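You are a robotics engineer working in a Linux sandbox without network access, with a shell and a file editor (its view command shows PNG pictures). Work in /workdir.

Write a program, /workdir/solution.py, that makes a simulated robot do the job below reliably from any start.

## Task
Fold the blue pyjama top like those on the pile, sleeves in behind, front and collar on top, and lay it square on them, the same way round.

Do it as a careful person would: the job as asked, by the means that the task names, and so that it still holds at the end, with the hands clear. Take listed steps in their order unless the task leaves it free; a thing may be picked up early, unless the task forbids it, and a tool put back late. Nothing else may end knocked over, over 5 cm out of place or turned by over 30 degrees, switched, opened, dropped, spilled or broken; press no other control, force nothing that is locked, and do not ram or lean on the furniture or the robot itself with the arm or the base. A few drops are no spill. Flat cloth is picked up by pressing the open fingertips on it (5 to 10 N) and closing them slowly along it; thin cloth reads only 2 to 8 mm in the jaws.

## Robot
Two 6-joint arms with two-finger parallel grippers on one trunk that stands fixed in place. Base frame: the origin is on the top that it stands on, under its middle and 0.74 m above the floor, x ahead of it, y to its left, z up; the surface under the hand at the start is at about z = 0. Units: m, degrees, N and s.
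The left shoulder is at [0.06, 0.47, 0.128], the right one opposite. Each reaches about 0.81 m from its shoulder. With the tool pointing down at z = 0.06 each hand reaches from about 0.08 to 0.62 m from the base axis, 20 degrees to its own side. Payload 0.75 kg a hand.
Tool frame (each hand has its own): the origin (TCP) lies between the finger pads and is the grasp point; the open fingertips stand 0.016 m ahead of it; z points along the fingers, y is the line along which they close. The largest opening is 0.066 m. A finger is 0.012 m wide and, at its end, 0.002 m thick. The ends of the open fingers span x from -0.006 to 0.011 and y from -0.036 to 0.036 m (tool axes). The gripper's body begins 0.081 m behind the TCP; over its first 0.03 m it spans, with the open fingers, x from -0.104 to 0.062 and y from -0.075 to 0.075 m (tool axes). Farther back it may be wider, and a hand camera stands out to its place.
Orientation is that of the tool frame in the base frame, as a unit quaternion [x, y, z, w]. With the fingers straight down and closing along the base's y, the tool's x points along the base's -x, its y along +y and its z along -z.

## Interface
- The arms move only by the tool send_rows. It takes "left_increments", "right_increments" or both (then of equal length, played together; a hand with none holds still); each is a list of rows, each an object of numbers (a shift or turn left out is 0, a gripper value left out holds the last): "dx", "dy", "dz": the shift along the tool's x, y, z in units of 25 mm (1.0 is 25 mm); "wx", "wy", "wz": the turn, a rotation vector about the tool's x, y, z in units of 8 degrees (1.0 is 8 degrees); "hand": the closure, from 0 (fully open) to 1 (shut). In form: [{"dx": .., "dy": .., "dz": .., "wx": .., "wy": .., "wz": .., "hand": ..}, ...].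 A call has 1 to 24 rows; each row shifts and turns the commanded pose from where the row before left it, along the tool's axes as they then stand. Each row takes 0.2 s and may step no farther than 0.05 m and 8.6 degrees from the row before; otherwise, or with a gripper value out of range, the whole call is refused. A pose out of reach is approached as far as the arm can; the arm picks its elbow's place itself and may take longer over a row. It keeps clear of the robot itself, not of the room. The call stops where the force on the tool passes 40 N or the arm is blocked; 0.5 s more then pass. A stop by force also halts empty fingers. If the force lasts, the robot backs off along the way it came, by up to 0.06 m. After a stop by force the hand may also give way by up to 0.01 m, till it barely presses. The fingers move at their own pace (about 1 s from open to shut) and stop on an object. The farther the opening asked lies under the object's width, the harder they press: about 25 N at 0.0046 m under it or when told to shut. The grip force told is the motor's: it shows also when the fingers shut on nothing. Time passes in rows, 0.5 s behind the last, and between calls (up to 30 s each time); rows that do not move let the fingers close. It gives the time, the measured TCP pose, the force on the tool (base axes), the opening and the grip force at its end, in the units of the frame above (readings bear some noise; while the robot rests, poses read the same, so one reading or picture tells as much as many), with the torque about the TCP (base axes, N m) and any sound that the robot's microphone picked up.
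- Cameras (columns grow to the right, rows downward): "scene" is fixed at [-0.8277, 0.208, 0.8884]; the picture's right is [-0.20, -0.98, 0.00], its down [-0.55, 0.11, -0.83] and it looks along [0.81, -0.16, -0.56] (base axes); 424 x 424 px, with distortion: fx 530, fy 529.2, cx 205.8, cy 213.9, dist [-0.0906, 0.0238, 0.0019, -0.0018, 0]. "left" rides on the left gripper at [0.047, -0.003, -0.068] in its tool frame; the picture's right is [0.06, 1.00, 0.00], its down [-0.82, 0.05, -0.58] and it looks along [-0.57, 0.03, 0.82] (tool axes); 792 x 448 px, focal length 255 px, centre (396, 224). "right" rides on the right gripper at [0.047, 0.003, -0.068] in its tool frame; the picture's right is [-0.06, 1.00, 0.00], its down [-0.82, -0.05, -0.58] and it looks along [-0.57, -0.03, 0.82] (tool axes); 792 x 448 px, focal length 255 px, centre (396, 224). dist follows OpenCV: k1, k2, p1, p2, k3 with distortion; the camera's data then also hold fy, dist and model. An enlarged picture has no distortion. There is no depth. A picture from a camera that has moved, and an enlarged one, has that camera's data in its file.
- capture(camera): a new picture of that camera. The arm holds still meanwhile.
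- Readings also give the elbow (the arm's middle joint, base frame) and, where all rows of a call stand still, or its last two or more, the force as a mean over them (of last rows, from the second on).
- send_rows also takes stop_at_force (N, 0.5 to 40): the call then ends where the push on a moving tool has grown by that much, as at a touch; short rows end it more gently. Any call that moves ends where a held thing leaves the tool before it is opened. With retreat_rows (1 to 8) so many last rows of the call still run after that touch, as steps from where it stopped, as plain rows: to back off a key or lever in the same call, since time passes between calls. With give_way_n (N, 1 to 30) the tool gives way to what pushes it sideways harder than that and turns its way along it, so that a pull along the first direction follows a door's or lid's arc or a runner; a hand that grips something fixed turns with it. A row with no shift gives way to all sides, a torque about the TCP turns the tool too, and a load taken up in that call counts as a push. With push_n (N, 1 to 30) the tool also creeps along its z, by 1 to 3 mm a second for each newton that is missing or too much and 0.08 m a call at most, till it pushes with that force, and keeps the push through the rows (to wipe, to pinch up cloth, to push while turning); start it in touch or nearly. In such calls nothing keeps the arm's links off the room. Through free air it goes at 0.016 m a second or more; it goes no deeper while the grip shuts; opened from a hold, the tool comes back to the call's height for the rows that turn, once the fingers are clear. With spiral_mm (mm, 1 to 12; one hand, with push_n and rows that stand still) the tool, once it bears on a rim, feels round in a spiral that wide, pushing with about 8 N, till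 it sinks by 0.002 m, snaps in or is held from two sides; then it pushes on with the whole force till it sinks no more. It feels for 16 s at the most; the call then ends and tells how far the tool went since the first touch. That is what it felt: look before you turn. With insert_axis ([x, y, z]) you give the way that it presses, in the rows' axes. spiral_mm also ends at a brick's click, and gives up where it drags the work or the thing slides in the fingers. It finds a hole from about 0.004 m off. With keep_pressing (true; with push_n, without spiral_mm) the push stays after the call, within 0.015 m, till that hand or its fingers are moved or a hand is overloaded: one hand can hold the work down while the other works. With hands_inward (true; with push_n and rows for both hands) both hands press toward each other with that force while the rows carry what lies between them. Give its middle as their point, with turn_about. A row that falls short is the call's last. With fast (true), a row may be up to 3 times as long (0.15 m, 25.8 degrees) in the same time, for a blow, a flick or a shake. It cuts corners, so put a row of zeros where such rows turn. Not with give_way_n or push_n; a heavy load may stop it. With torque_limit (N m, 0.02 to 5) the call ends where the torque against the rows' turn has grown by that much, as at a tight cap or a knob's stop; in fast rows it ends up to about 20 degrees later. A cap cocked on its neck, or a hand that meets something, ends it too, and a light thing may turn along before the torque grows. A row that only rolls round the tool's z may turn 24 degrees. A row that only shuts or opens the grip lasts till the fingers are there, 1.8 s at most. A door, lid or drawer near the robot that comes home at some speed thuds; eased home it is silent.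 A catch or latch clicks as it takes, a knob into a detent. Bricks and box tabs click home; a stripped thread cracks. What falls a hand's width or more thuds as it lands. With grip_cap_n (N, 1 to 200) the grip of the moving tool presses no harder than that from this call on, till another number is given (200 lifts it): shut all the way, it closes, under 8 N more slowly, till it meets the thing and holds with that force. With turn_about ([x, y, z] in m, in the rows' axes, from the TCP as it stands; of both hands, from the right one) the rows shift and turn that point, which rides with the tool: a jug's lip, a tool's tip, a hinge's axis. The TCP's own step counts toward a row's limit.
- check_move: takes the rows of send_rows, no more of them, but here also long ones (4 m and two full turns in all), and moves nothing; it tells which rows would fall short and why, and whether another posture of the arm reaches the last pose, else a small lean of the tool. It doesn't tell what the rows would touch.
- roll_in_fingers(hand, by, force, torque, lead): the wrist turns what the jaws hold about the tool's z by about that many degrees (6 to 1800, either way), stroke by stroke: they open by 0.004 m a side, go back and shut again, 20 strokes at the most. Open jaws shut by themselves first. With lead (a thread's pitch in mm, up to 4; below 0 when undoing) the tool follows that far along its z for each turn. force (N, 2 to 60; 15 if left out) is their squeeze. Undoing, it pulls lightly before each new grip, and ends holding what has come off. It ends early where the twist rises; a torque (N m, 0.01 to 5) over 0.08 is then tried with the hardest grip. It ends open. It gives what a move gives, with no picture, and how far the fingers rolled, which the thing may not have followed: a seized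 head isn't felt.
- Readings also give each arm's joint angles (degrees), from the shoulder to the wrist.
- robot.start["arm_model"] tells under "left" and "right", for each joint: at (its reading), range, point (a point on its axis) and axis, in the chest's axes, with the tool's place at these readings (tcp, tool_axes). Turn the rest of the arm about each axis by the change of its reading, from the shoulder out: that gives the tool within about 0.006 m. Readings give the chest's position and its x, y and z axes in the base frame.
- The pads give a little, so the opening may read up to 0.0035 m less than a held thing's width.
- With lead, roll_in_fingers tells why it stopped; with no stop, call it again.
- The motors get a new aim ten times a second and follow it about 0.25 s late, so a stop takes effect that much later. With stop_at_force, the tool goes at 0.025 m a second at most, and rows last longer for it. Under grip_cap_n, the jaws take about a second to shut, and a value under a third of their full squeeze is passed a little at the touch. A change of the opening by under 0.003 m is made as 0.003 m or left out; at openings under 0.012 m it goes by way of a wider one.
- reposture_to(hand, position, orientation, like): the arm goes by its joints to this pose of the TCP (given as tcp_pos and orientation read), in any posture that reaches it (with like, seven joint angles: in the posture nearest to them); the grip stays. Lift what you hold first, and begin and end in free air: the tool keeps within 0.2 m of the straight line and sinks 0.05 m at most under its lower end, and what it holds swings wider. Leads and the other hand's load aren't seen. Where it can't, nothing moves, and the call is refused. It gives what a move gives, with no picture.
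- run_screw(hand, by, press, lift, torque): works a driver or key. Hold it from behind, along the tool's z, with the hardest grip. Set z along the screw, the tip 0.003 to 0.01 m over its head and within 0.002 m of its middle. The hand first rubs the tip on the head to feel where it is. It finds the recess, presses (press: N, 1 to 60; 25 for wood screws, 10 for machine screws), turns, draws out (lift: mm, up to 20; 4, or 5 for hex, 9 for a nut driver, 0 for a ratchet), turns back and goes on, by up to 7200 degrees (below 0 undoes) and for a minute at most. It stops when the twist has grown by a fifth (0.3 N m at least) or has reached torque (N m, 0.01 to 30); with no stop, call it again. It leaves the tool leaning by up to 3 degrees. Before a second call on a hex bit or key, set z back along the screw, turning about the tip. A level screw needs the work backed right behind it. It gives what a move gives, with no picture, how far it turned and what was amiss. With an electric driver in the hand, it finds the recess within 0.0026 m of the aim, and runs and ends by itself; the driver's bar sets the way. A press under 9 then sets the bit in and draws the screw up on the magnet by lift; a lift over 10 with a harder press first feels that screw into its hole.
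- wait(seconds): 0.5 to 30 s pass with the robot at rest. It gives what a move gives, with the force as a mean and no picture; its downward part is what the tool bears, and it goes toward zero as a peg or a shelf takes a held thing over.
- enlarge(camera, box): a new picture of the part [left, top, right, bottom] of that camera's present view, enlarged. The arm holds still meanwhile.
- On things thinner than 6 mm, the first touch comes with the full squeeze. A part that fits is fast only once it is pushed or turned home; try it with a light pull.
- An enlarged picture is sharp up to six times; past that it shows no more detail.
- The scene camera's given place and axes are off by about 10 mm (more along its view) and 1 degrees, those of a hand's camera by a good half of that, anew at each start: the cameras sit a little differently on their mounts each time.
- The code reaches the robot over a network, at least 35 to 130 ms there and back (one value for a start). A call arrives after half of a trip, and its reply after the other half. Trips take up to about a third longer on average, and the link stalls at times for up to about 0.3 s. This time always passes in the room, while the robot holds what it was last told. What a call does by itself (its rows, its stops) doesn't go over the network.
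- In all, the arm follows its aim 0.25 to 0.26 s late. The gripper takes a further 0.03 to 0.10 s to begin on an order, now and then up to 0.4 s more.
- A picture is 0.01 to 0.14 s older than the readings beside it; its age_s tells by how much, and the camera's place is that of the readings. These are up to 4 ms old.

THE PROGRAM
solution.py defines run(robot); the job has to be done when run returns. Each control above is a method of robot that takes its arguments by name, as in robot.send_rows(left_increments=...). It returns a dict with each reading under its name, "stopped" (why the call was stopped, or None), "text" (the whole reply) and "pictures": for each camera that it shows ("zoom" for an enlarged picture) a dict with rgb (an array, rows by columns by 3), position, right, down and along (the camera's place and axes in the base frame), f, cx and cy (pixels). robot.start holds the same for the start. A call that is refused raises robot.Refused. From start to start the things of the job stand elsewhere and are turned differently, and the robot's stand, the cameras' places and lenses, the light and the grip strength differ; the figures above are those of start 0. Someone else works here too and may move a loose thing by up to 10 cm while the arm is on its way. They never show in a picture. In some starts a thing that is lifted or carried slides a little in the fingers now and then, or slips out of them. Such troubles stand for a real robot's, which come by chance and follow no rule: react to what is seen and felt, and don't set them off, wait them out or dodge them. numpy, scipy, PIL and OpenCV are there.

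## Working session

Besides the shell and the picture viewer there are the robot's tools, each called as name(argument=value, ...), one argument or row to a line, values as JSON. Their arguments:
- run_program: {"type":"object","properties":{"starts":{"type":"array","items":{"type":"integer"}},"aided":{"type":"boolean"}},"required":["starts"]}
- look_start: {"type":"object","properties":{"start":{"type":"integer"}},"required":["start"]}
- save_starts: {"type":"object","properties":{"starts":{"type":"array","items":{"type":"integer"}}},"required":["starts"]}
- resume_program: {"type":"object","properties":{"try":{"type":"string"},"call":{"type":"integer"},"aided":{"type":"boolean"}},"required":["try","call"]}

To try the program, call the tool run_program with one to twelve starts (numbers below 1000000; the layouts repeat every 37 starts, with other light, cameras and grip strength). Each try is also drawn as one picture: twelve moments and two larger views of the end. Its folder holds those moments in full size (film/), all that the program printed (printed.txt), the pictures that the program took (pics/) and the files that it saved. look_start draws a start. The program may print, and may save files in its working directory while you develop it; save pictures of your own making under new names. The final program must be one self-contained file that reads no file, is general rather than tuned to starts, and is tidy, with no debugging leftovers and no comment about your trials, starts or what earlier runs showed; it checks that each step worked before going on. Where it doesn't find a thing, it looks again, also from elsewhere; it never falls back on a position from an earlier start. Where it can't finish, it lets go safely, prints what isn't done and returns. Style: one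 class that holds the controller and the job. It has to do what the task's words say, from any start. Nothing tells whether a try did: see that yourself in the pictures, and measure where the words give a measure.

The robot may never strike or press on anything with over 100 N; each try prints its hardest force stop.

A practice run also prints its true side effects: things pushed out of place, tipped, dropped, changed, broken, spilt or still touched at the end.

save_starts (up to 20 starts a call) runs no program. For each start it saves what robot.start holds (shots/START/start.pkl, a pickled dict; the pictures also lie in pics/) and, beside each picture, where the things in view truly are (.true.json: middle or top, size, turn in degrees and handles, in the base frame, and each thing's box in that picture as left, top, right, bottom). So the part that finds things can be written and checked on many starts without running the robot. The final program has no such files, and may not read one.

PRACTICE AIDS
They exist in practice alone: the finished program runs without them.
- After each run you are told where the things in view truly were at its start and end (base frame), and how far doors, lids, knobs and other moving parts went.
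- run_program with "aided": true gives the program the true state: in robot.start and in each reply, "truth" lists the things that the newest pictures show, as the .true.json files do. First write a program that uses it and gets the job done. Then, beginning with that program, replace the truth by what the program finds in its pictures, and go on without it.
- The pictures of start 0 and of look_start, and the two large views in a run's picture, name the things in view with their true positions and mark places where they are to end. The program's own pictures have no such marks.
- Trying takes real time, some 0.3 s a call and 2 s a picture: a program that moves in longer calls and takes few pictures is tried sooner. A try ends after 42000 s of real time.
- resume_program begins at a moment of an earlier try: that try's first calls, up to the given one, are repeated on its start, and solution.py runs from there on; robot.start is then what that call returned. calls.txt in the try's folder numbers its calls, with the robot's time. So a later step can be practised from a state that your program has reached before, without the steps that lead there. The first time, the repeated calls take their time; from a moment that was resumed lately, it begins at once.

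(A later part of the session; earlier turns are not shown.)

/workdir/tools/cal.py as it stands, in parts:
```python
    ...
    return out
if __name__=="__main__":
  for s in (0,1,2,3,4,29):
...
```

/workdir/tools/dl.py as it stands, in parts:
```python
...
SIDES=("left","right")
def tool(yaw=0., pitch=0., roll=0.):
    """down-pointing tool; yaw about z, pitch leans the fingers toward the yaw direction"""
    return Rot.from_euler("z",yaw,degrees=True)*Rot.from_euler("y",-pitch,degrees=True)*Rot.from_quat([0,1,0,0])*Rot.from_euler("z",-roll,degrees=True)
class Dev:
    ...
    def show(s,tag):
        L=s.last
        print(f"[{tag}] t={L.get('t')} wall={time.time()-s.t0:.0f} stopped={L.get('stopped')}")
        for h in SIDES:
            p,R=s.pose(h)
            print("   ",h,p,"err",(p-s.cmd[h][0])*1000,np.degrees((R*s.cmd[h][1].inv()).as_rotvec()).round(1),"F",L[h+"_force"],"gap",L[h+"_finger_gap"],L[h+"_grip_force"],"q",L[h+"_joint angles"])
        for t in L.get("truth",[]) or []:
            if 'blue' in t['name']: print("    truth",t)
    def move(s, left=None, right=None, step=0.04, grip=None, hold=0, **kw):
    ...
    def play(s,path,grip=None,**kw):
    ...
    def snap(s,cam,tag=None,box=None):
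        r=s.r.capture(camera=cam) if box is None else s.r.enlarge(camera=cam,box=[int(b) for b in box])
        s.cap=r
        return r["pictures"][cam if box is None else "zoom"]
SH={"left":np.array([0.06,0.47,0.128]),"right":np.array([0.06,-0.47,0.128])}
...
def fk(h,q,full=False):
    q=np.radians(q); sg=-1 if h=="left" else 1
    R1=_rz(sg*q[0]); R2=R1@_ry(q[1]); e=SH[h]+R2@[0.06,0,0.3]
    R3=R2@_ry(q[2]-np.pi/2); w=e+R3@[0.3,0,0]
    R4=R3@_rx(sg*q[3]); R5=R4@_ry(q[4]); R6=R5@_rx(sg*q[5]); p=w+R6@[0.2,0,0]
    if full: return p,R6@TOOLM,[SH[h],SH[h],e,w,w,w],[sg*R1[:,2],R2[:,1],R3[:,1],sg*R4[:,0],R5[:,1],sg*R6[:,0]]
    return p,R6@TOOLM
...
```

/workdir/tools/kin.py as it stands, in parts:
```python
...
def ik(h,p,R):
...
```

```bash
cd /workdir && cat > tools/cal3.py <<'EOF'
import sys; sys.path.insert(0,'tools')
from dl import *
from scipy.optimize import least_squares
data,tmpl=pickle.load(open('tools/caldata.pkl','rb'))
def grav(h,q):
    p,R,pts,ax=fk(h,q,True); e,w=pts[2],pts[3]
    ms=[(0.8,SH[h]*.3+e*.7,1),(0.3,e*.65+w*.35,2),(0.4,e*.25+w*.75,3),(0.12,w*.8+p*.2,4),(0.5,w*.5+p*.5-0.01*R[:,0],5)]
    return np.array([sum(np.cross(c-pts[j],[0,0,-9.81*m])@ax[j] for m,c,k in ms if k>=j) for j in range(6)])
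arms=[(s,h) for s in data for h in SIDES if sum(o['h']==h for o in data[s]['obs'])>=6]
for s in data:
    for o in data[s]['obs']: o['g']=grav(o['h'],o['q'])
def fit(mode):
    NA=24
    def res(x,show=False):
        S=x[:15].reshape(5,3); out=[]; rep=[]
        for i,(s,h) in enumerate(arms):
            a=x[15+i*NA:15+(i+1)*NA]; obs=[o for o in data[s]['obs'] if o['h']==h]
            W=Rot.from_euler('z',data[s]['yaw'],degrees=True).apply(S)+data[s]['c']
            pm=np.mean([o['pm'] for o in obs],0)+a[6:9]/1000; Rm=Rot.from_matrix([o['Rm'] for o in obs]).mean().as_matrix()@Rot.from_rotvec(a[9:12],degrees=True).as_matrix()
            r=[]
            for o in obs:
                dq=a[:6]+('k' in mode)*a[12:18]*o['g']+('b' in mode)*a[18:24]*np.tanh(o['g']/0.05)
                p,R=fk(h,o['q']+dq); v=(W[o['ids']]-(p+R@pm))@(R@Rm)
                r.append((255.3*v[:,:2]/v[:,2:]+[395.5,223.5]-o['uv']).ravel())
            r=np.concatenate(r); out+= [r, a[:6]/3*.5, a[6:9]/5*.5, a[9:12]/.7*.5, a[12:18]/1*.5, a[18:24]/1*.5]
            if show: print(s,h,len(obs),'rms %.2f'%r.std(),'off',a[:6].round(1),'cam',a[6:12].round(1),'k',a[12:18].round(2) if 'k' in mode else '','b',a[18:24].round(1) if 'b' in mode else '')
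        if show: print(S)
        return np.concatenate(out)
    x0=np.r_[np.c_[tmpl-[.015,.01],np.full(5,.013)].ravel(),np.zeros(NA*len(arms))]
    from scipy.sparse import lil_matrix
    n=len(res(x0)); J=lil_matrix((n,len(x0)),dtype=int); k=0
    for i,(s,h) in enumerate(arms):
        m=sum(2*len(o['ids']) for o in data[s]['obs'] if o['h']==h)+24; J[k:k+m,:15]=1; J[k:k+m,15+i*NA:15+(i+1)*NA]=1; k+=m
    from scipy.optimize._numdiff import approx_derivative,group_columns
    g=group_columns(J)
    r=least_squares(res,x0,jac=lambda x:approx_derivative(res,x,method='2-point',abs_step=1e-6,sparsity=(J,g)).toarray(),x_scale='jac',loss='soft_l1',max_nfev=25); print(mode); res(r.x,True)
for m in ('','k','kb'): fit(m)
EOF
time python3 tools/cal3.py
```

```text
0 left 15 rms 0.77 off [ 1.5  0.8 -1.5 -1.3 -2.8  3.8] cam [-3.7 -6.9 -8.3  0.5  0.7  0.4] k  b 
0 right 15 rms 0.69 off [-1.  -0.9  0.6  2.4 -0.1 -0.8] cam [ 2.3 -6.1 -5.4 -0.5 -0.2 -0.1] k  b 
1 left 19 rms 0.61 off [ 0.7  0.2 -0.5 -2.5  1.2  0.5] cam [ 5.6 -6.9 -5.8 -0.5 -0.3 -0.1] k  b 
1 right 6 rms 0.25 off [-0.  -0.1 -0.4  0.6  0.2  1.2] cam [-2.1 -0.4 -2.8 -0.2 -0.2 -0.1] k  b 
2 left 19 rms 2.38 off [ 2.7 -0.   1.3 -2.1 -4.4  1.8] cam [ 7.  -1.7  4.1  0.3  0.3  0.1] k  b 
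2 right 10 rms 0.38 off [ 0.2  0.3 -0.2 -0.6 -0.  -3.1] cam [  5.8  -1.3 -15.    0.2   0.4   0.1] k  b 
3 right 19 rms 0.53 off [-1.8 -1.1  0.5  3.9  0.3 -0.1] cam [ 4.4 -0.3 -7.1  0.1 -0.2 -0.1] k  b 
4 left 20 rms 1.13 off [-0.1  0.6 -1.  -2.2  2.5  2.7] cam [  6.4  -1.5 -15.    0.    0.4   0.1] k  b 
29 left 20 rms 0.85 off [-0.4  0.4 -0.6 -0.   1.7 -4.5] cam [ 6.9  0.9  0.6 -0.1  0.6  0.6] k  b 
29 right 8 rms 0.89 off [ 1.9  0.2 -0.5 -3.6 -1.8 -2.6] cam [-2.8 -2.5  3.6 -0.1 -0.4 -0.4] k  b 
[[-0.011  -0.0234  0.0113]
 [ 0.0377 -0.0577  0.0128]
 [-0.0586 -0.0612  0.011 ]
 [-0.0638 -0.0037  0.0042]
 [ 0.0413 -0.0017  0.0039]]
k
0 left 15 rms 0.67 off [ 1.3 -1.6  1.9 -1.1 -3.4  3.8] cam [-5.1 -5.9 -3.6  0.6  0.6  0.3] k [ 0.    0.14 -0.61  1.25  1.7   0.2 ] b 
0 right 15 rms 0.61 off [-0.8  0.1 -0.4  2.5  0.  -0.8] cam [ 2.4 -5.5 -6.  -0.5 -0.3 -0.1] k [-0.   -0.2   0.2  -0.42 -0.42  0.71] b 
1 left 19 rms 0.54 off [ 0.8  1.2  0.  -2.6  1.   0.4] cam [ 6.7 -6.5 -8.5 -0.6 -0.4 -0.2] k [-0.   -0.17 -0.2  -1.66 -0.58 -1.8 ] b 
1 right 6 rms 0.23 off [-0.  -1.3  1.   0.5 -0.2  1.2] cam [-2.5  0.1 -1.8 -0.1 -0.2 -0.1] k [ 0.    0.08 -0.17  0.25  0.27 -0.01] b 
2 left 19 rms 2.11 off [ 2.8 -2.9  1.8 -2.1 -4.2  1.9] cam [ 4.9 -0.  11.6  0.6  0.  -0.1] k [ 0.    0.27 -0.1   4.1   2.28 -0.78] b 
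2 right 10 rms 0.32 off [ 0.2 -0.5 -0.3 -0.6 -0.2 -3.1] cam [  5.6  -1.5 -12.4   0.2   0.4   0.1] k [-0.    0.05  0.2   0.52  0.59  0.25] b 
3 right 19 rms 0.45 off [-1.6 -0.9  1.3  4.   0.1 -0.1] cam [ 4.7 -0.3 -9.7  0.1 -0.2 -0.1] k [ 0.    0.04 -0.26 -0.4  -0.34 -0.94] b 
4 left 20 rms 1.10 off [-0.1  1.9 -1.9 -2.3  2.5  2.7] cam [  7.1  -1.6 -17.1  -0.    0.4   0.1] k [ 0.   -0.23  0.16 -0.85 -0.82 -0.27] b 
29 left 20 rms 0.77 off [-0.3  1.5  2.  -0.1  1.4 -4.5] cam [ 7.3  1.5 -2.4 -0.1  0.4  0.5] k [-0.   -0.18 -0.88 -1.74  0.14 -0.49] b 
29 right 8 rms 0.68 off [ 1.5 -1.8 -2.9 -3.1 -0.9 -2.5] cam [-2.9 -6.  10.4 -0.1 -0.  -0.1] k [-0.    0.17  0.83  2.81 -0.82 -0.01] b 
[[-0.012  -0.0242  0.0117]
 [ 0.0368 -0.0586  0.0131]
 [-0.0597 -0.062   0.0114]
 [-0.0648 -0.0045  0.0045]
 [ 0.0405 -0.0025  0.0042]]
kb
0 left 15 rms 0.65 off [ 1.3 -1.6  2.2 -1.  -3.5  3.9] cam [-5.3 -6.1 -2.6  0.7  0.7  0.3] k [ 0.    0.15 -0.72  1.4   1.52  0.05] b [ 0.  -0.2  0.2 -0.   0.1  0.2]
0 right 15 rms 0.53 off [-0.6  0.4 -0.9  2.4 -0.  -0.7] cam [ 2.8 -4.8 -5.8 -0.6 -0.3 -0.2] k [ 0.   -0.18  0.37 -0.11 -1.78  0.04] b [-0.  -0.  -0.1 -0.1  0.2  0.7]
1 left 19 rms 0.51 off [ 0.9  2.  -0.1 -2.6  1.2  0.5] cam [ 7.3 -7.1 -8.2 -0.8 -0.3 -0.1] k [-0.   -0.17 -0.25 -0.66 -0.23 -0.03] b [ 0.  -0.2 -0.  -0.1 -0.  -0.7]
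1 right 6 rms 0.23 off [-0.1 -1.3  0.8  0.6 -0.2  1.2] cam [-2.8  0.1 -1.5 -0.  -0.2 -0.1] k [ 0.    0.09 -0.11  0.    0.17 -0.  ] b [ 0.  -0.1  0.1  0.1  0.  -0. ]
2 left 19 rms 1.98 off [ 2.8 -2.9  2.1 -2.1 -4.1  1.9] cam [ 4.   1.4 16.5  0.7 -0.2 -0.3] k [ 0.    0.34 -0.21  9.58  5.5  -0.04] b [-0.  -1.5  0.2 -0.3 -0.3 -0.9]
2 right 10 rms 0.31 off [ 0.2 -0.3 -0.5 -0.6  0.  -3. ] cam [  6.   -1.4 -12.3   0.2   0.4   0.1] k [-0.    0.04  0.22  0.65  0.55  0.03] b [-0.  -0.  -0.1 -0.  -0.1  0.4]
3 right 19 rms 0.43 off [-1.6 -0.7  1.2  4.   0.1 -0.1] cam [ 4.6 -0.3 -9.2  0.1 -0.2 -0.1] k [-0.    0.04 -0.28 -0.48 -0.19 -0.01] b [ 0.  -0.1  0.1  0.  -0.  -0.1]
4 left 20 rms 1.11 off [-0.1  1.9 -2.1 -2.3  2.6  2.7] cam [  7.4  -1.9 -16.4  -0.1   0.4   0.1] k [-0.   -0.25  0.25  0.4  -1.09  0.01] b [ 0.   0.2 -0.2 -0.1  0.1 -0.2]
29 left 20 rms 0.77 off [-0.3  1.4  1.9 -0.1  1.4 -4.5] cam [ 7.6  1.5 -2.  -0.1  0.4  0.5] k [ 0.   -0.2  -0.94 -1.45  0.19 -0.02] b [-0.   0.3  0.2 -0.   0.  -0.3]
29 right 8 rms 0.67 off [ 1.5 -1.6 -2.6 -3.1 -0.5 -2.4] cam [-3.  -6.2 10.5 -0.1  0.  -0. ] k [ 0.    0.18  0.8   3.09 -0.7  -0.01] b [ 0.  -0.2 -0.3 -0.  -0.3  0.2]
[[-0.0123 -0.0243  0.0107]
 [ 0.0366 -0.0588  0.0121]
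 [-0.06   -0.0622  0.0105]
 [-0.0651 -0.0046  0.0036]
 [ 0.0402 -0.0027  0.0032]]
real	0m24.734s
user	0m32.772s
sys	0m0.074s
```

```bash
cd /workdir && cat >> tools/kin.py <<'EOF'
def az(h,p): return np.degrees(np.arctan2(p[1]-SH[h][1],p[0]-SH[h][0]))
def nat(h,p,pitch=0,roll=0):
    for pt in np.arange(pitch,100,2.):
        R=tool(az(h,p),pt,roll); w=np.asarray(p)-0.2*R.as_matrix()[:,2]-SH[h]
        if np.linalg.norm(w)<0.585 and ik(h,p,R) is not None: return (np.array(p,float),R)
    raise ValueError((h,p))
LOG=open("log.txt","w") if __name__!="dl" else None
_print=print
def print(*a,**k):
    if LOG: _print(*a,**k,file=LOG); LOG.flush()
    else: _print(*a,**k)
def blue(d):
    for r in (getattr(d,'cap',None),d.last):
        for t in (r or {}).get("truth") or []:
            if "blue" in t["name"]: return t
def scene_zoom(d,c,rad):
    p=d.r.start["pictures"]["scene"]; v=np.array(c)-p["position"]; z=v@p["along"]
    u,w=p["cx"]+p["f"]*(v@p["right"])/z,p["cy"]+p["f"]*(v@p["down"])/z; r=p["f"]*rad/z
    return d.snap("scene",box=np.clip([u-r,w-r,u+r,w+r],0,424))
EOF
cat tools/devlib.py tools/kin.py > tools/dl.py
cat > tools/e3.py <<'EOF'
def run(robot):
    d=Dev(robot); T=blue(d); oc=np.array(T["own_corners"]); c=np.array(T["centre"])
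    key={0.333:0,0.185:1,0.194:2,0.186:3,0.299:4,0.238:5,0.276:6,0.265:7}[T["centre"][0]]
    cs=sorted([oc[0],oc[1]],key=lambda p:-p[1]); G=dict(zip(SIDES,cs))
    ax=(cs[0]-cs[1])[:2]; ax/=np.linalg.norm(ax)
    P={}
    for h,sg in (("left",1),("right",-1)):
        inw=-sg*ax; g=G[h][:2]+0.012*inw; yaw=np.degrees(np.arctan2(inw[1],inw[0]))
        P[h]=(g,tool(yaw,25))
    d.move(**{h:(np.r_[P[h][0]*[1,.5]+[0.05,.15*(1 if h=="left" else -1)],0.22],tool((-45 if h=="left" else 45),20)) for h in SIDES})
    d.move(**{h:(np.r_[P[h][0],0.016]-0.09*P[h][1].apply([0,0,1]),P[h][1]) for h in SIDES}); d.show("above")
    d.snap("left"); d.snap("right")
    d.move(**{h:(np.r_[P[h][0],0.010],P[h][1]) for h in SIDES},step=0.025); d.show("down")
    d.snap("left"); d.snap("right")
    d.move(left=(None,None),right=(None,None),grip=1); d.show("shut")
    W=0.135; y0=-0.04
    def both(x,z,pitch=30,w=W,**k): return d.move(left=nat("left",[x,y0+w,z],pitch),right=nat("right",[x,y0-w,z],pitch),**k)
    both(0.3,0.25,w=0.115); scene_zoom(d,[0.3,y0,0.2],0.35); d.show("lift1")
    both(0.35,0.55,60); scene_zoom(d,[0.3,y0,0.3],0.4); d.show("lift2")
    if key%2:
        for k in range(2):
            pa={h:[(d.cmd[h][0]+[0,0,dz],d.cmd[h][1]) for dz in (-0.12,-0.12,0,0)] for h in SIDES}
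            d.play(pa,fast=True)
        scene_zoom(d,[0.3,y0,0.3],0.4); d.show("shake")
    if key<4:
        both(0.5,0.45,60); both(0.42,0.25,45); both(0.3,0.12,30); both(0.14,0.04,25)
    else:
        both(0.2,0.5,60); both(0.22,0.3,45); both(0.33,0.14,30); both(0.55,0.04,35)
    scene_zoom(d,[0.35,y0,0.0],0.4); d.show("laid")
    d.move(left=(None,None),right=(None,None),grip=0)
    d.move(left=(d.cmd["left"][0]+[0,0.05,0.12],None),right=(d.cmd["right"][0]+[0,-0.05,0.12],None))
    d.move(left=([0.3,0.2,0.36],tool(-50,0)),right=([0.25,-0.22,0.36],tool(50,-15)))
    d.snap("left"); d.snap("right"); scene_zoom(d,[0.35,y0,0.0],0.4); d.show("end")
EOF
cat tools/dl.py tools/e3.py > solution.py
```

```text
(no output)
```

run_program(
  starts=[1,2,4,26,27,29,31,17],
  aided=true,
)

```text
start 1: the program ran to its end; ended at 29 s after 23 calls; force stops 0; side effects: none; picture: runs/006_start1/film.png
truly, at the start (base frame, m): blue pyjama top middle [0.333, -0.177, 0.028], its own corners (two of the hem, then the upper outer ends) [[0.315, -0.271, 0.004], [0.288, -0.063, 0.002], [0.341, -0.161, 0.001], [0.356, -0.173, 0.001]], the middle of its top edge [0.262, -0.15, 0.002], 16% lying open; folded pink pyjama top middle [0.292, 0.268, 0.039], turned 69.0 degrees; folded green pyjama top middle [0.278, 0.261, 0.013], turned 66.0 degrees
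truly, at the end (base frame, m): blue pyjama top middle [0.34, -0.042, 0.013], its own corners (two of the hem, then the upper outer ends) [[0.111, -0.183, 0.009], [0.128, 0.105, 0.011], [0.399, 0.114, 0.012], [0.356, -0.128, 0.001]], the middle of its top edge [0.477, -0.027, 0.01], 42% lying open; folded pink pyjama top middle [0.292, 0.268, 0.039], turned 69.0 degrees; folded green pyjama top middle [0.278, 0.261, 0.013], turned 66.0 degrees

start 2: the program ran to its end; ended at 32 s after 26 calls; force stops 0; side effects: none; picture: runs/006_start2/film.png
truly, at the start (base frame, m): blue pyjama top middle [0.185, -0.129, 0.028], its own corners (two of the hem, then the upper outer ends) [[0.204, -0.223, 0.004], [0.101, -0.04, 0.002], [0.187, -0.112, 0.001], [0.205, -0.117, 0.001]], the middle of its top edge [0.109, -0.13, 0.002], 15% lying open; folded pink pyjama top middle [0.228, 0.276, 0.039], turned 74.0 degrees; folded green pyjama top middle [0.215, 0.268, 0.013], turned 71.0 degrees
truly, at the end (base frame, m): blue pyjama top middle [0.183, -0.129, 0.027], its own corners (two of the hem, then the upper outer ends) [[0.204, -0.223, 0.004], [0.101, -0.04, 0.002], [0.187, -0.112, 0.001], [0.205, -0.117, 0.001]], the middle of its top edge [0.109, -0.13, 0.002], 15% lying open; folded pink pyjama top middle [0.228, 0.276, 0.039], turned 74.0 degrees; folded green pyjama top middle [0.215, 0.268, 0.013], turned 71.0 degrees

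start 4: the program ran to its end; ended at 26 s after 23 calls; force stops 1, the hardest at 45 N; side effects: pyjama on the floor; picture: runs/006_start4/film.png
truly, at the start (base frame, m): blue pyjama top middle [0.194, -0.155, 0.028], its own corners (two of the hem, then the upper outer ends) [[0.165, -0.246, 0.004], [0.163, -0.036, 0.002], [0.203, -0.14, 0.001], [0.217, -0.154, 0.001]], the middle of its top edge [0.127, -0.119, 0.002], 15% lying open; folded pink pyjama top middle [0.132, 0.214, 0.039], turned 82.0 degrees; folded green pyjama top middle [0.122, 0.203, 0.013], turned 80.0 degrees
truly, at the end (base frame, m): blue pyjama top middle [0.446, -0.062, -0.724], its own corners (two of the hem, then the upper outer ends) [[0.601, -0.007, -0.735], [0.597, 0.0, -0.729], [0.359, 0.045, -0.737], [0.421, -0.049, -0.705]], the middle of its top edge [0.33, -0.082, -0.735], 28% lying open; folded pink pyjama top middle [0.127, 0.223, 0.039], turned 88.0 degrees; folded green pyjama top middle [0.121, 0.205, 0.013], turned 80.0 degrees

start 26: the program ran to its end; ended at 32 s after 26 calls; force stops 1, the hardest at 42 N; side effects: none; picture: runs/006_start26/film.png
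truly, at the start (base frame, m): blue pyjama top middle [0.186, -0.197, 0.028], its own corners (two of the hem, then the upper outer ends) [[0.187, -0.293, 0.004], [0.119, -0.095, 0.002], [0.19, -0.181, 0.001], [0.208, -0.189, 0.001]], the middle of its top edge [0.111, -0.184, 0.002], 15% lying open; folded pink pyjama top middle [0.305, 0.228, 0.039], turned 85.0 degrees; folded green pyjama top middle [0.295, 0.216, 0.013], turned 82.0 degrees
truly, at the end (base frame, m): blue pyjama top middle [0.371, -0.057, -0.005], its own corners (two of the hem, then the upper outer ends) [[0.135, -0.18, 0.005], [0.146, 0.102, 0.013], [0.443, 0.076, 0.002], [0.386, -0.128, 0.001]], the middle of its top edge [0.476, -0.06, -0.059], 35% lying open; folded pink pyjama top middle [0.305, 0.228, 0.039], turned 85.0 degrees; folded green pyjama top middle [0.295, 0.216, 0.013], turned 82.0 degrees

start 27: the program ran to its end; ended at 28 s after 23 calls; force stops 0; side effects: none; picture: runs/006_start27/film.png
truly, at the start (base frame, m): blue pyjama top middle [0.299, -0.121, 0.028], its own corners (two of the hem, then the upper outer ends) [[0.277, -0.214, 0.004], [0.259, -0.005, 0.002], [0.307, -0.106, 0.001], [0.322, -0.118, 0.001]], the middle of its top edge [0.229, -0.09, 0.002], 16% lying open; folded pink pyjama top middle [0.145, 0.207, 0.039], turned 60.0 degrees; folded green pyjama top middle [0.129, 0.203, 0.013], turned 57.0 degrees
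truly, at the end (base frame, m): blue pyjama top middle [0.373, -0.054, -0.014], its own corners (two of the hem, then the upper outer ends) [[0.5, -0.18, -0.163], [0.483, 0.022, -0.21], [0.347, 0.078, 0.001], [0.311, -0.124, 0.027]], the middle of its top edge [0.226, -0.027, 0.005], 29% lying open; folded pink pyjama top middle [0.145, 0.207, 0.039], turned 60.0 degrees; folded green pyjama top middle [0.129, 0.203, 0.013], turned 57.0 degrees

start 29: the program ran to its end; ended at 30 s after 26 calls; force stops 1, the hardest at 45 N; side effects: none; picture: runs/006_start29/film.png
truly, at the start (base frame, m): blue pyjama top middle [0.238, -0.116, 0.028], its own corners (two of the hem, then the upper outer ends) [[0.236, -0.212, 0.004], [0.174, -0.012, 0.002], [0.243, -0.1, 0.001], [0.26, -0.108, 0.001]], the middle of its top edge [0.164, -0.101, 0.002], 16% lying open; folded pink pyjama top middle [0.276, 0.182, 0.039], turned 84.0 degrees; folded green pyjama top middle [0.266, 0.17, 0.013], turned 82.0 degrees
truly, at the end (base frame, m): blue pyjama top middle [0.35, -0.041, 0.007], its own corners (two of the hem, then the upper outer ends) [[0.541, -0.169, -0.076], [0.556, 0.071, -0.087], [0.286, 0.074, 0.002], [0.271, -0.17, 0.013]], the middle of its top edge [0.21, -0.019, 0.002], 33% lying open; folded pink pyjama top middle [0.276, 0.182, 0.039], turned 84.0 degrees; folded green pyjama top middle [0.266, 0.17, 0.013], turned 82.0 degrees

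start 31: the program ran to its end; ended at 30 s after 23 calls; force stops 1, the hardest at 40 N; side effects: none; picture: runs/006_start31/film.png
truly, at the start (base frame, m): blue pyjama top middle [0.276, -0.093, 0.028], its own corners (two of the hem, then the upper outer ends) [[0.278, -0.189, 0.004], [0.209, 0.009, 0.002], [0.28, -0.077, 0.001], [0.298, -0.085, 0.001]], the middle of its top edge [0.201, -0.081, 0.002], 16% lying open; folded pink pyjama top middle [0.214, 0.238, 0.039], turned 64.0 degrees; folded green pyjama top middle [0.199, 0.233, 0.013], turned 62.0 degrees
truly, at the end (base frame, m): blue pyjama top middle [0.366, -0.047, 0.005], its own corners (two of the hem, then the upper outer ends) [[0.541, -0.176, -0.1], [0.535, 0.055, -0.091], [0.278, 0.09, 0.001], [0.281, -0.16, 0.032]], the middle of its top edge [0.239, -0.039, 0.003], 36% lying open; folded pink pyjama top middle [0.214, 0.238, 0.039], turned 64.0 degrees; folded green pyjama top middle [0.199, 0.233, 0.013], turned 62.0 degrees

start 17: the program ran to its end; ended at 35 s after 26 calls; force stops 1, the hardest at 62 N; side effects: none; picture: runs/006_start17/film.png
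truly, at the start (base frame, m): blue pyjama top middle [0.265, -0.226, 0.028], its own corners (two of the hem, then the upper outer ends) [[0.217, -0.308, 0.004], [0.262, -0.103, 0.002], [0.278, -0.213, 0.001], [0.289, -0.23, 0.001]], the middle of its top edge [0.208, -0.176, 0.002], 16% lying open; folded pink pyjama top middle [0.173, 0.273, 0.039], turned 117.0 degrees; folded green pyjama top middle [0.181, 0.254, 0.013], turned 114.0 degrees
truly, at the end (base frame, m): blue pyjama top middle [0.337, -0.053, -0.027], its own corners (two of the hem, then the upper outer ends) [[0.44, -0.168, -0.199], [0.432, 0.01, -0.242], [0.33, 0.084, 0.001], [0.288, -0.11, 0.024]], the middle of its top edge [0.217, -0.019, 0.009], 36% lying open; folded pink pyjama top middle [0.173, 0.273, 0.039], turned 117.0 degrees; folded green pyjama top middle [0.181, 0.254, 0.013], turned 114.0 degrees
```

```bash
cd /workdir; cat > tools/mont.py <<'EOF'
import sys,glob,cv2,numpy as np
def mont(rows,out,h=300):
    R=[]
    for row in rows:
        ims=[]
        for f in row:
            im=cv2.imread(f) if isinstance(f,str) else f
            im=cv2.resize(im,(int(im.shape[1]*h/im.shape[0]),h),interpolation=cv2.INTER_AREA)
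            if isinstance(f,str): cv2.putText(im,f.split('/')[1].split('start')[-1]+':'+f.split('/')[-1][:-4],(3,14),0,0.45,(0,0,255),1)
            ims.append(im)
        if ims: R.append(np.hstack(ims))
    W=max(r.shape[1] for r in R)
    cv2.imwrite(out,np.vstack([np.pad(r,((0,0),(0,W-r.shape[1]),(0,0))) for r in R]))
if __name__=="__main__":
    run,pat,h=sys.argv[1],sys.argv[2],int(sys.argv[3])
    ds=[f'runs/{run}_start{s}' for s in sys.argv[4:]] or sorted(glob.glob(f'runs/{run}_start*'))
    mont([sorted(glob.glob(f'{d}/{pat}')) for d in ds],'v/m.png',h)
EOF
python3 tools/mont.py 006 'pics/*zoom.png' 330 1 26 29 31; grep -h "^\[\|STOP" runs/006_start1/log.txt runs/006_start26/log.txt; grep -A2 "shut\|STOP" runs/006_start{2,4,26}/log.txt | cut -c1-190
```

```text
[above] t=4.7 wall=3 stopped=None
[down] t=6.2 wall=10 stopped=None
[shut] t=11.9 wall=107 stopped=None
[lift1] t=14.6 wall=159 stopped=None
[lift2] t=16.9 wall=195 stopped=None
[laid] t=23.6 wall=356 stopped=None
[end] t=28.5 wall=400 stopped=None
[above] t=5.5 wall=3 stopped=None
STOP stopped in row 4 (left hand): the force on the tool passed its limit at 42 N (the readings are from after the stop); the commanded pose is now the measured one
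[down] t=7.4 wall=15 stopped=stopped in row 4 (left hand): the force on the tool passed its limit at 42 N (the readings are from after the stop); the commanded pose is now the measured one
[shut] t=9.6 wall=48 stopped=None
[lift1] t=12.0 wall=87 stopped=None
[lift2] t=14.5 wall=125 stopped=None
[shake] t=19.5 wall=199 stopped=None
[laid] t=26.5 wall=335 stopped=None
[end] t=31.8 wall=385 stopped=None
runs/006_start2/log.txt:[shut] t=8.2 wall=7 stopped=None
runs/006_start2/log.txt-    left [ 0.1005 -0.0233  0.0696] err [-6.3858 27.1574 59.6   ] [ 0.3 -0.3  1.7] F [2.3, 2.0, 4.1] gap 0.0 23.8 q [90.5, 19.6, 0.0, 98.3, -19.5, 42.5, 43.6]
runs/006_start2/log.txt-    right [ 0.2114 -0.2272  0.0582] err [ 13.2858 -14.6574  48.2   ] [ 0.6 -1.   0.1] F [1.3, -0.8, 3.6] gap 0.0 23.3 q [41.4, -6.7, 0.0, 136.9, 33.3, 48.3, -100.5]
--
runs/006_start4/log.txt:STOP stopped in row 4 (left hand): the force on the tool passed its limit at 45 N (the readings are from after the stop); the commanded pose is now the measured one
runs/006_start4/log.txt-[down] t=6.2 wall=13 stopped=stopped in row 4 (left hand): the force on the tool passed its limit at 45 N (the readings are from after the stop); the commanded pose i
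runs/006_start4/log.txt-    left [ 0.1672 -0.041   0.0232] err [ 4.0857  6.9995 13.2   ] [ 0.5 -1.1 -0.8] F [2.1, -5.1, 3.8] gap 0.066 0.1 q [76.3, 27.0, 0.0, 96.0, 8.8, 33.3, -20.5]
--
runs/006_start4/log.txt:[shut] t=8.8 wall=54 stopped=None
runs/006_start4/log.txt-    left [ 0.166  -0.0405  0.0227] err [ 2.8857  7.4995 12.7   ] [ 0.6 -0.8 -0.9] F [0.0, -3.9, 1.5] gap 0.0034 30.2 q [76.3, 27.0, 0.0, 96.1, 9.2, 33.3, -20.9]
runs/006_start4/log.txt-    right [ 0.1693 -0.2325  0.0211] err [ 4.4143  1.5005 11.1   ] [ 0.9 -1.1  0.4] F [1.7, 0.0, 2.3] gap 0.0047 29.7 q [54.5, -12.1, 0.0, 153.0, 40.4, 22.1, -72.3]
--
runs/006_start26/log.txt:STOP stopped in row 4 (left hand): the force on the tool passed its limit at 42 N (the readings are from after the stop); the commanded pose is now the measured one
runs/006_start26/log.txt-[down] t=7.4 wall=15 stopped=stopped in row 4 (left hand): the force on the tool passed its limit at 42 N (the readings are from after the stop); the commanded pose 
runs/006_start26/log.txt-    left [ 0.1204 -0.0987  0.0251] err [-2.4978  7.6493 15.1   ] [ 0.5 -1.1 -1.3] F [-0.8, -0.5, 0.0] gap 0.0659 0.2 q [86.4, 35.2, 0.0, 81.0, -10.7, 40.4, 20.5]
--
runs/006_start26/log.txt:[shut] t=9.6 wall=48 stopped=None
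runs/006_start26/log.txt-    left [ 0.1205 -0.098   0.0249] err [-2.3978  8.3493 14.9   ] [ 0.7 -1.1 -1.1] F [0.4, -5.0, 0.7] gap 0.0036 23.1 q [86.4, 35.2, 0.0, 81.0, -11.0, 40.5, 20.9]
runs/006_start26/log.txt-    right [ 0.1866 -0.2812  0.0207] err [ 3.4978  0.4507 10.7   ] [ 0.3 -0.7  0.1] F [2.8, 1.1, 0.3] gap 0.0036 22.6 q [35.4, -11.8, 0.0, 152.6, 40.5, 38.3, -105.9]
```

View /workdir/v/m.png

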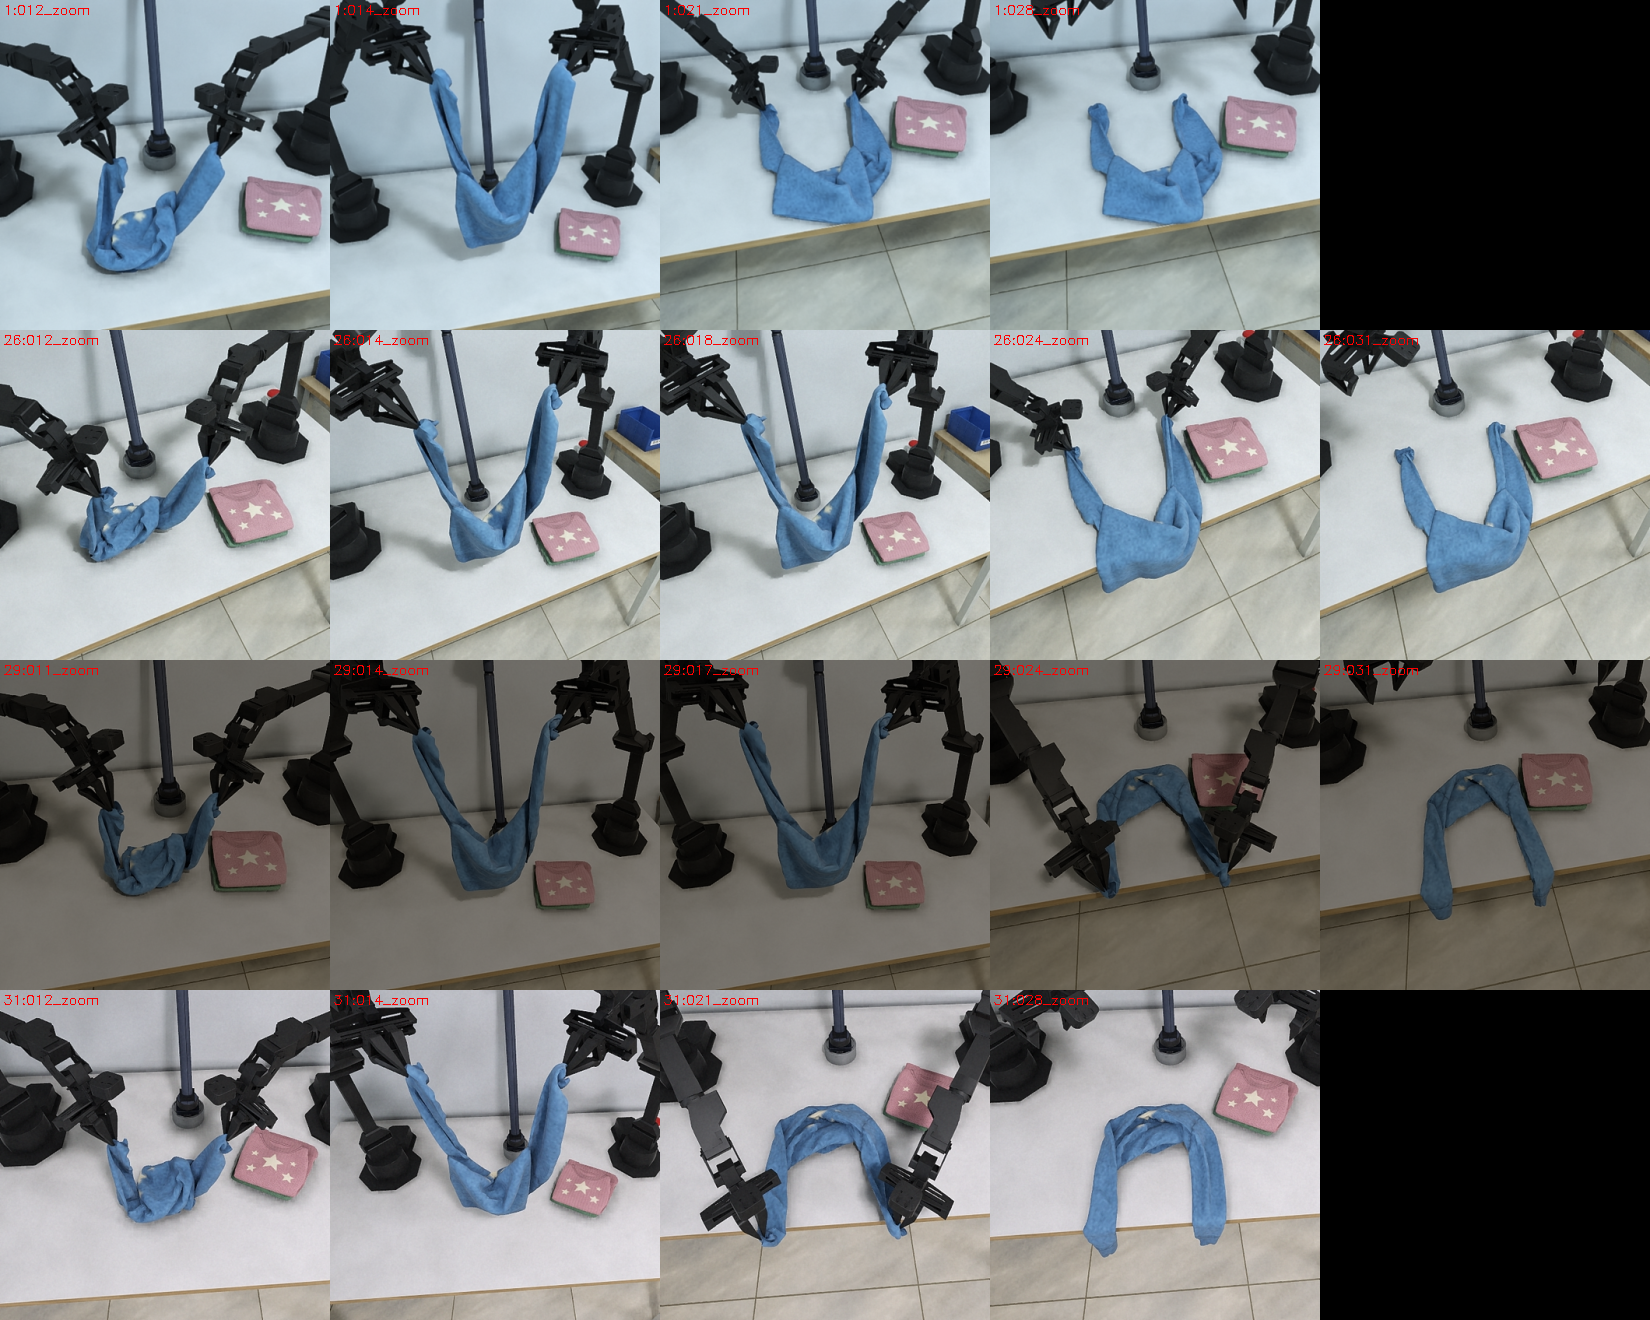

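```bash
cd /workdir && python3 -c "
import sys; sys.path.insert(0,'tools')
from mont import *
g=lambda s,p: sorted(glob.glob(f'runs/006_start{s}/pics/*{p}.png'))
mont([[g(1,'left')[-1],g(1,'right')[-1]],[g(26,'left')[-1],g(31,'right')[-1]],[g(1,'zoom')[1],g(31,'zoom')[1],g(27,'zoom')[1]]],'v/m.png',500)"; grep -h "truth" runs/006_start1/log.txt | cut -c1-420 | sed 's/.*top_z//'
```

```text
': 0.102, 'own_corners': [[0.315, -0.271, 0.004], [0.288, -0.063, 0.002], [0.341, -0.161, 0.001], [0.356, -0.173, 0.001]], 'lies_open': 0.16, 'neck': [0.262, -0.15, 0.002]}
': 0.102, 'own_corners': [[0.319, -0.27, 0.006], [0.288, -0.063, 0.002], [0.341, -0.161, 0.001], [0.356, -0.173, 0.001]], 'lies_open': 0.15, 'neck': [0.262, -0.15, 0.002]}
': 0.102, 'own_corners': [[0.322, -0.262, 0.007], [0.282, -0.067, 0.003], [0.341, -0.161, 0.001], [0.356, -0.173, 0.001]], 'lies_open': 0.15, 'neck': [0.262, -0.15, 0.002]}
': 0.251, 'own_corners': [[0.297, -0.154, 0.23], [0.301, 0.085, 0.211], [0.326, -0.04, 0.011], [0.34, -0.184, 0.001]], 'lies_open': 0.2, 'neck': [0.258, -0.098, 0.002]}
': 0.563, 'own_corners': [[0.35, -0.169, 0.537], [0.352, 0.094, 0.52], [0.405, 0.07, 0.318], [0.316, -0.091, 0.267]], 'lies_open': 0.14, 'neck': [0.344, 0.006, 0.181]}
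': 0.059, 'own_corners': [[0.138, -0.179, 0.027], [0.145, 0.111, 0.017], [0.399, 0.113, 0.012], [0.357, -0.128, 0.001]], 'lies_open': 0.4, 'neck': [0.478, -0.027, 0.01]}
': 0.057, 'own_corners': [[0.111, -0.183, 0.009], [0.128, 0.105, 0.011], [0.399, 0.114, 0.012], [0.356, -0.128, 0.001]], 'lies_open': 0.42, 'neck': [0.477, -0.027, 0.01]}
```

View /workdir/v/m.png

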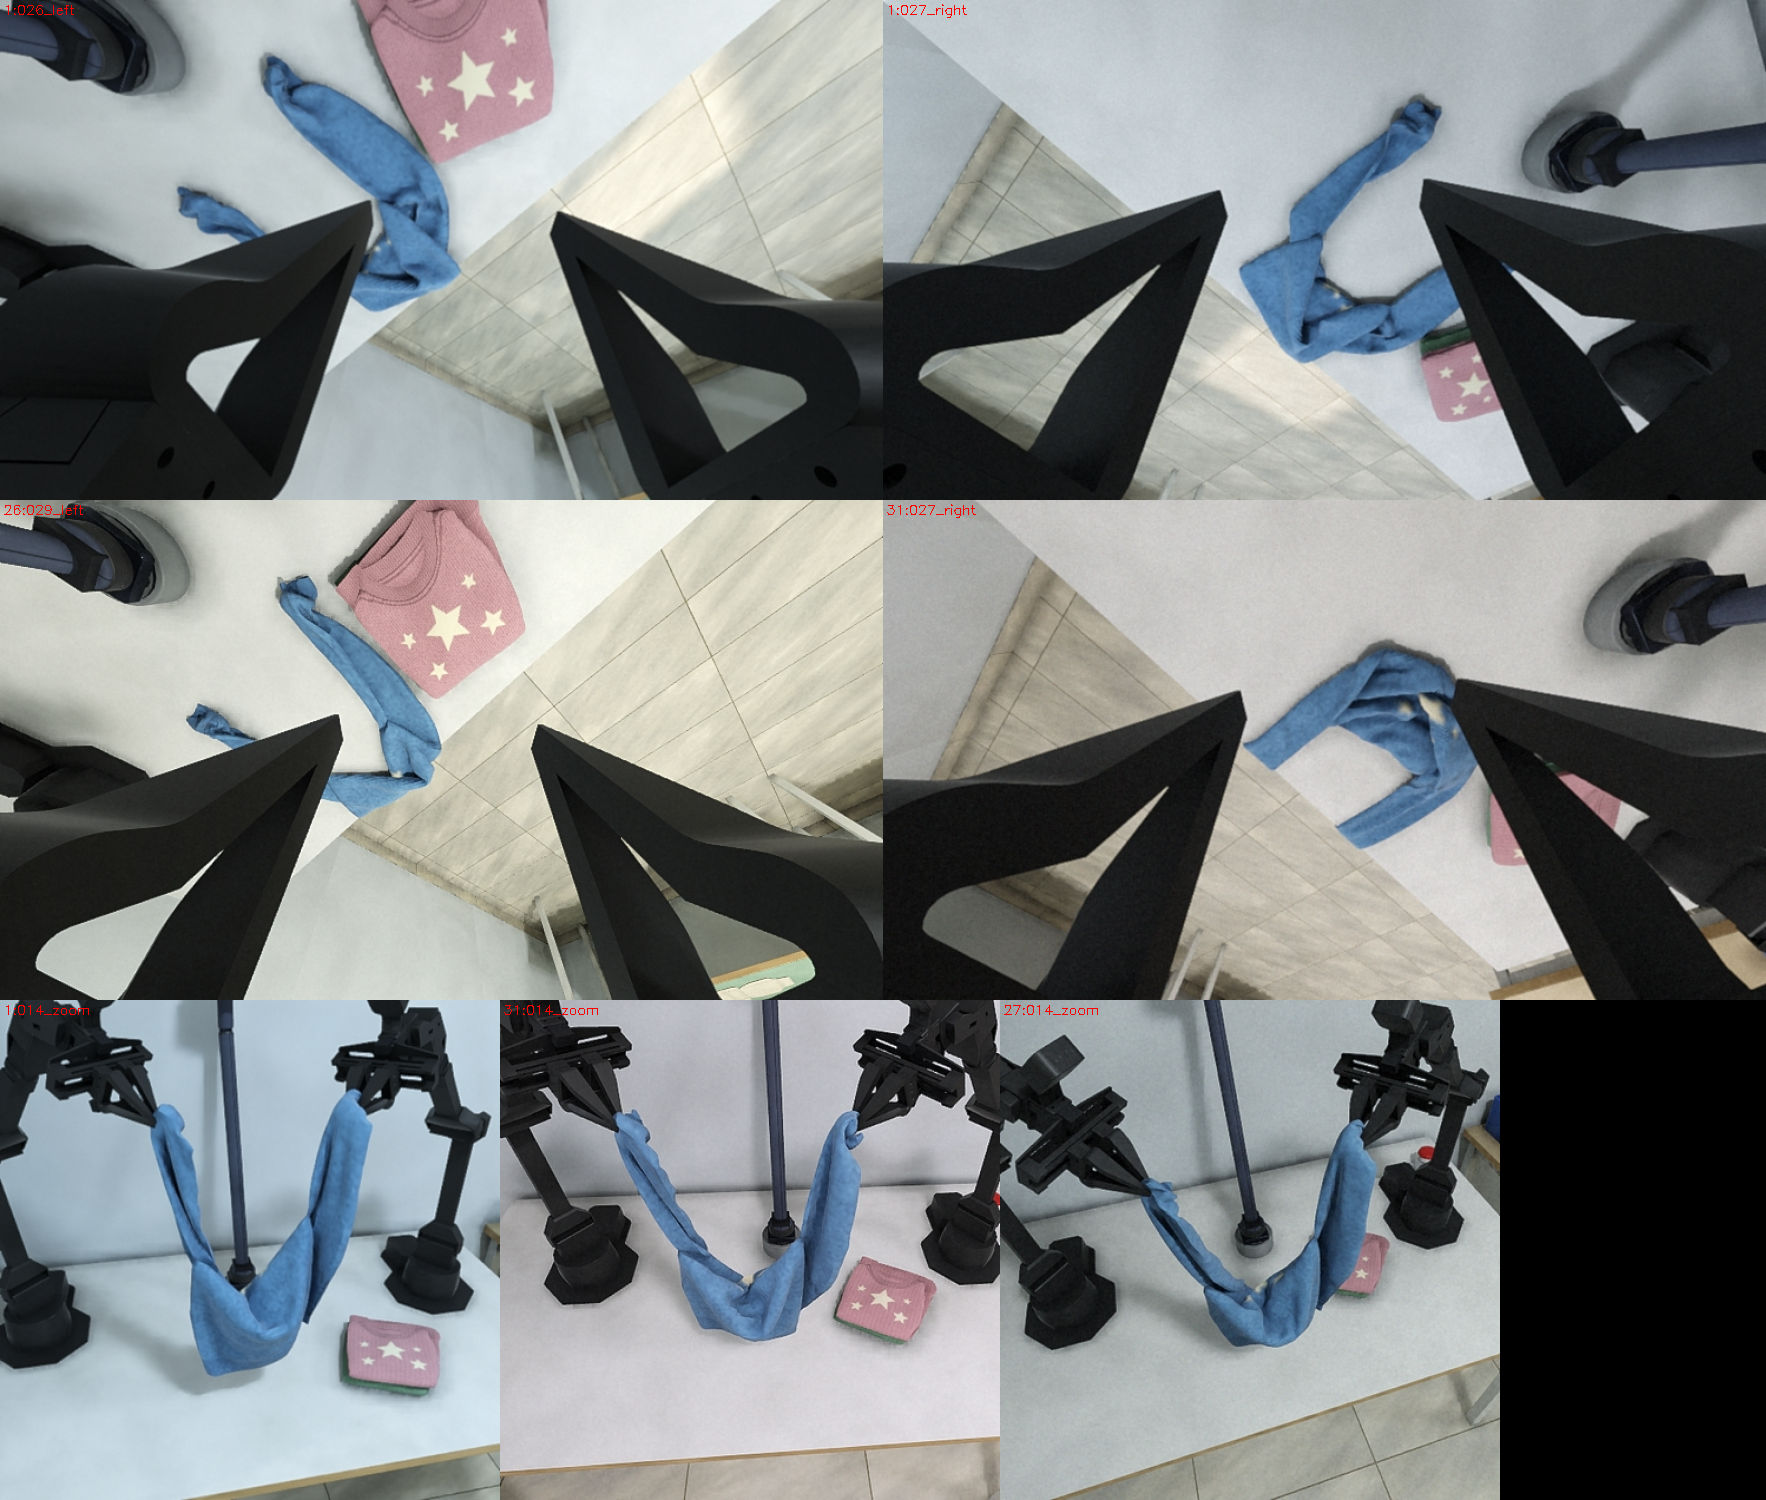

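```bash
cd /workdir
cat > tools/tab.py <<'EOF'
import sys; sys.path.insert(0,'tools')
from dl import *
ims=[];tips={'left':[],'right':[]}
for s in range(37):
    st=pickle.load(open(f'shots/{s}/start.pkl','rb')); p=st['pictures']['scene']
    X,Y=np.meshgrid(np.arange(0.75,-0.35,-0.005),np.arange(0.9,-0.9,-0.005),indexing='ij')
    v=np.stack([X,Y,0*X],-1)-p['position']; z=v@p['along']; a=v@p['right']/z; b=v@p['down']/z; r2=a*a+b*b
    k=p.get('dist',np.zeros(5)); f=1+k[0]*r2+k[1]*r2*r2
    im=cv2.remap(p['rgb'][...,::-1].copy(),(p['cx']+p['f']*a*f).astype('f4'),(p['cy']+p['f']*b*f).astype('f4'),1); im[(z<0)|(r2>1.2)]=0
    for x in (0,0.5,0.6): cv2.line(im,(0,int((0.75-x)/.005)),(360,int((0.75-x)/.005)),(0,0,255),1)
    cv2.putText(im,str(s),(3,15),0,.6,(0,255,255),2); ims.append(im)
    for h in SIDES:
        g=st['pictures'][h]['rgb']; 
        if s<2: print(st['pictures'][h].keys())
cv2.imwrite('v/m.png',np.vstack([np.hstack([ims[i] for i in r]) for r in ((0,3,6,10,12),(16,19,23,24,35),(1,2,4,5,7),(9,11,14,17,21),(22,25,26,29,33))]))
EOF
python3 tools/tab.py
```

```text
dict_keys(['position', 'right', 'down', 'along', 'f', 'cx', 'cy', 'age_s', 'rgb'])
dict_keys(['position', 'right', 'down', 'along', 'f', 'cx', 'cy', 'age_s', 'rgb'])
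dict_keys(['position', 'right', 'down', 'along', 'f', 'cx', 'cy', 'age_s', 'rgb'])
dict_keys(['position', 'right', 'down', 'along', 'f', 'cx', 'cy', 'age_s', 'rgb'])
```

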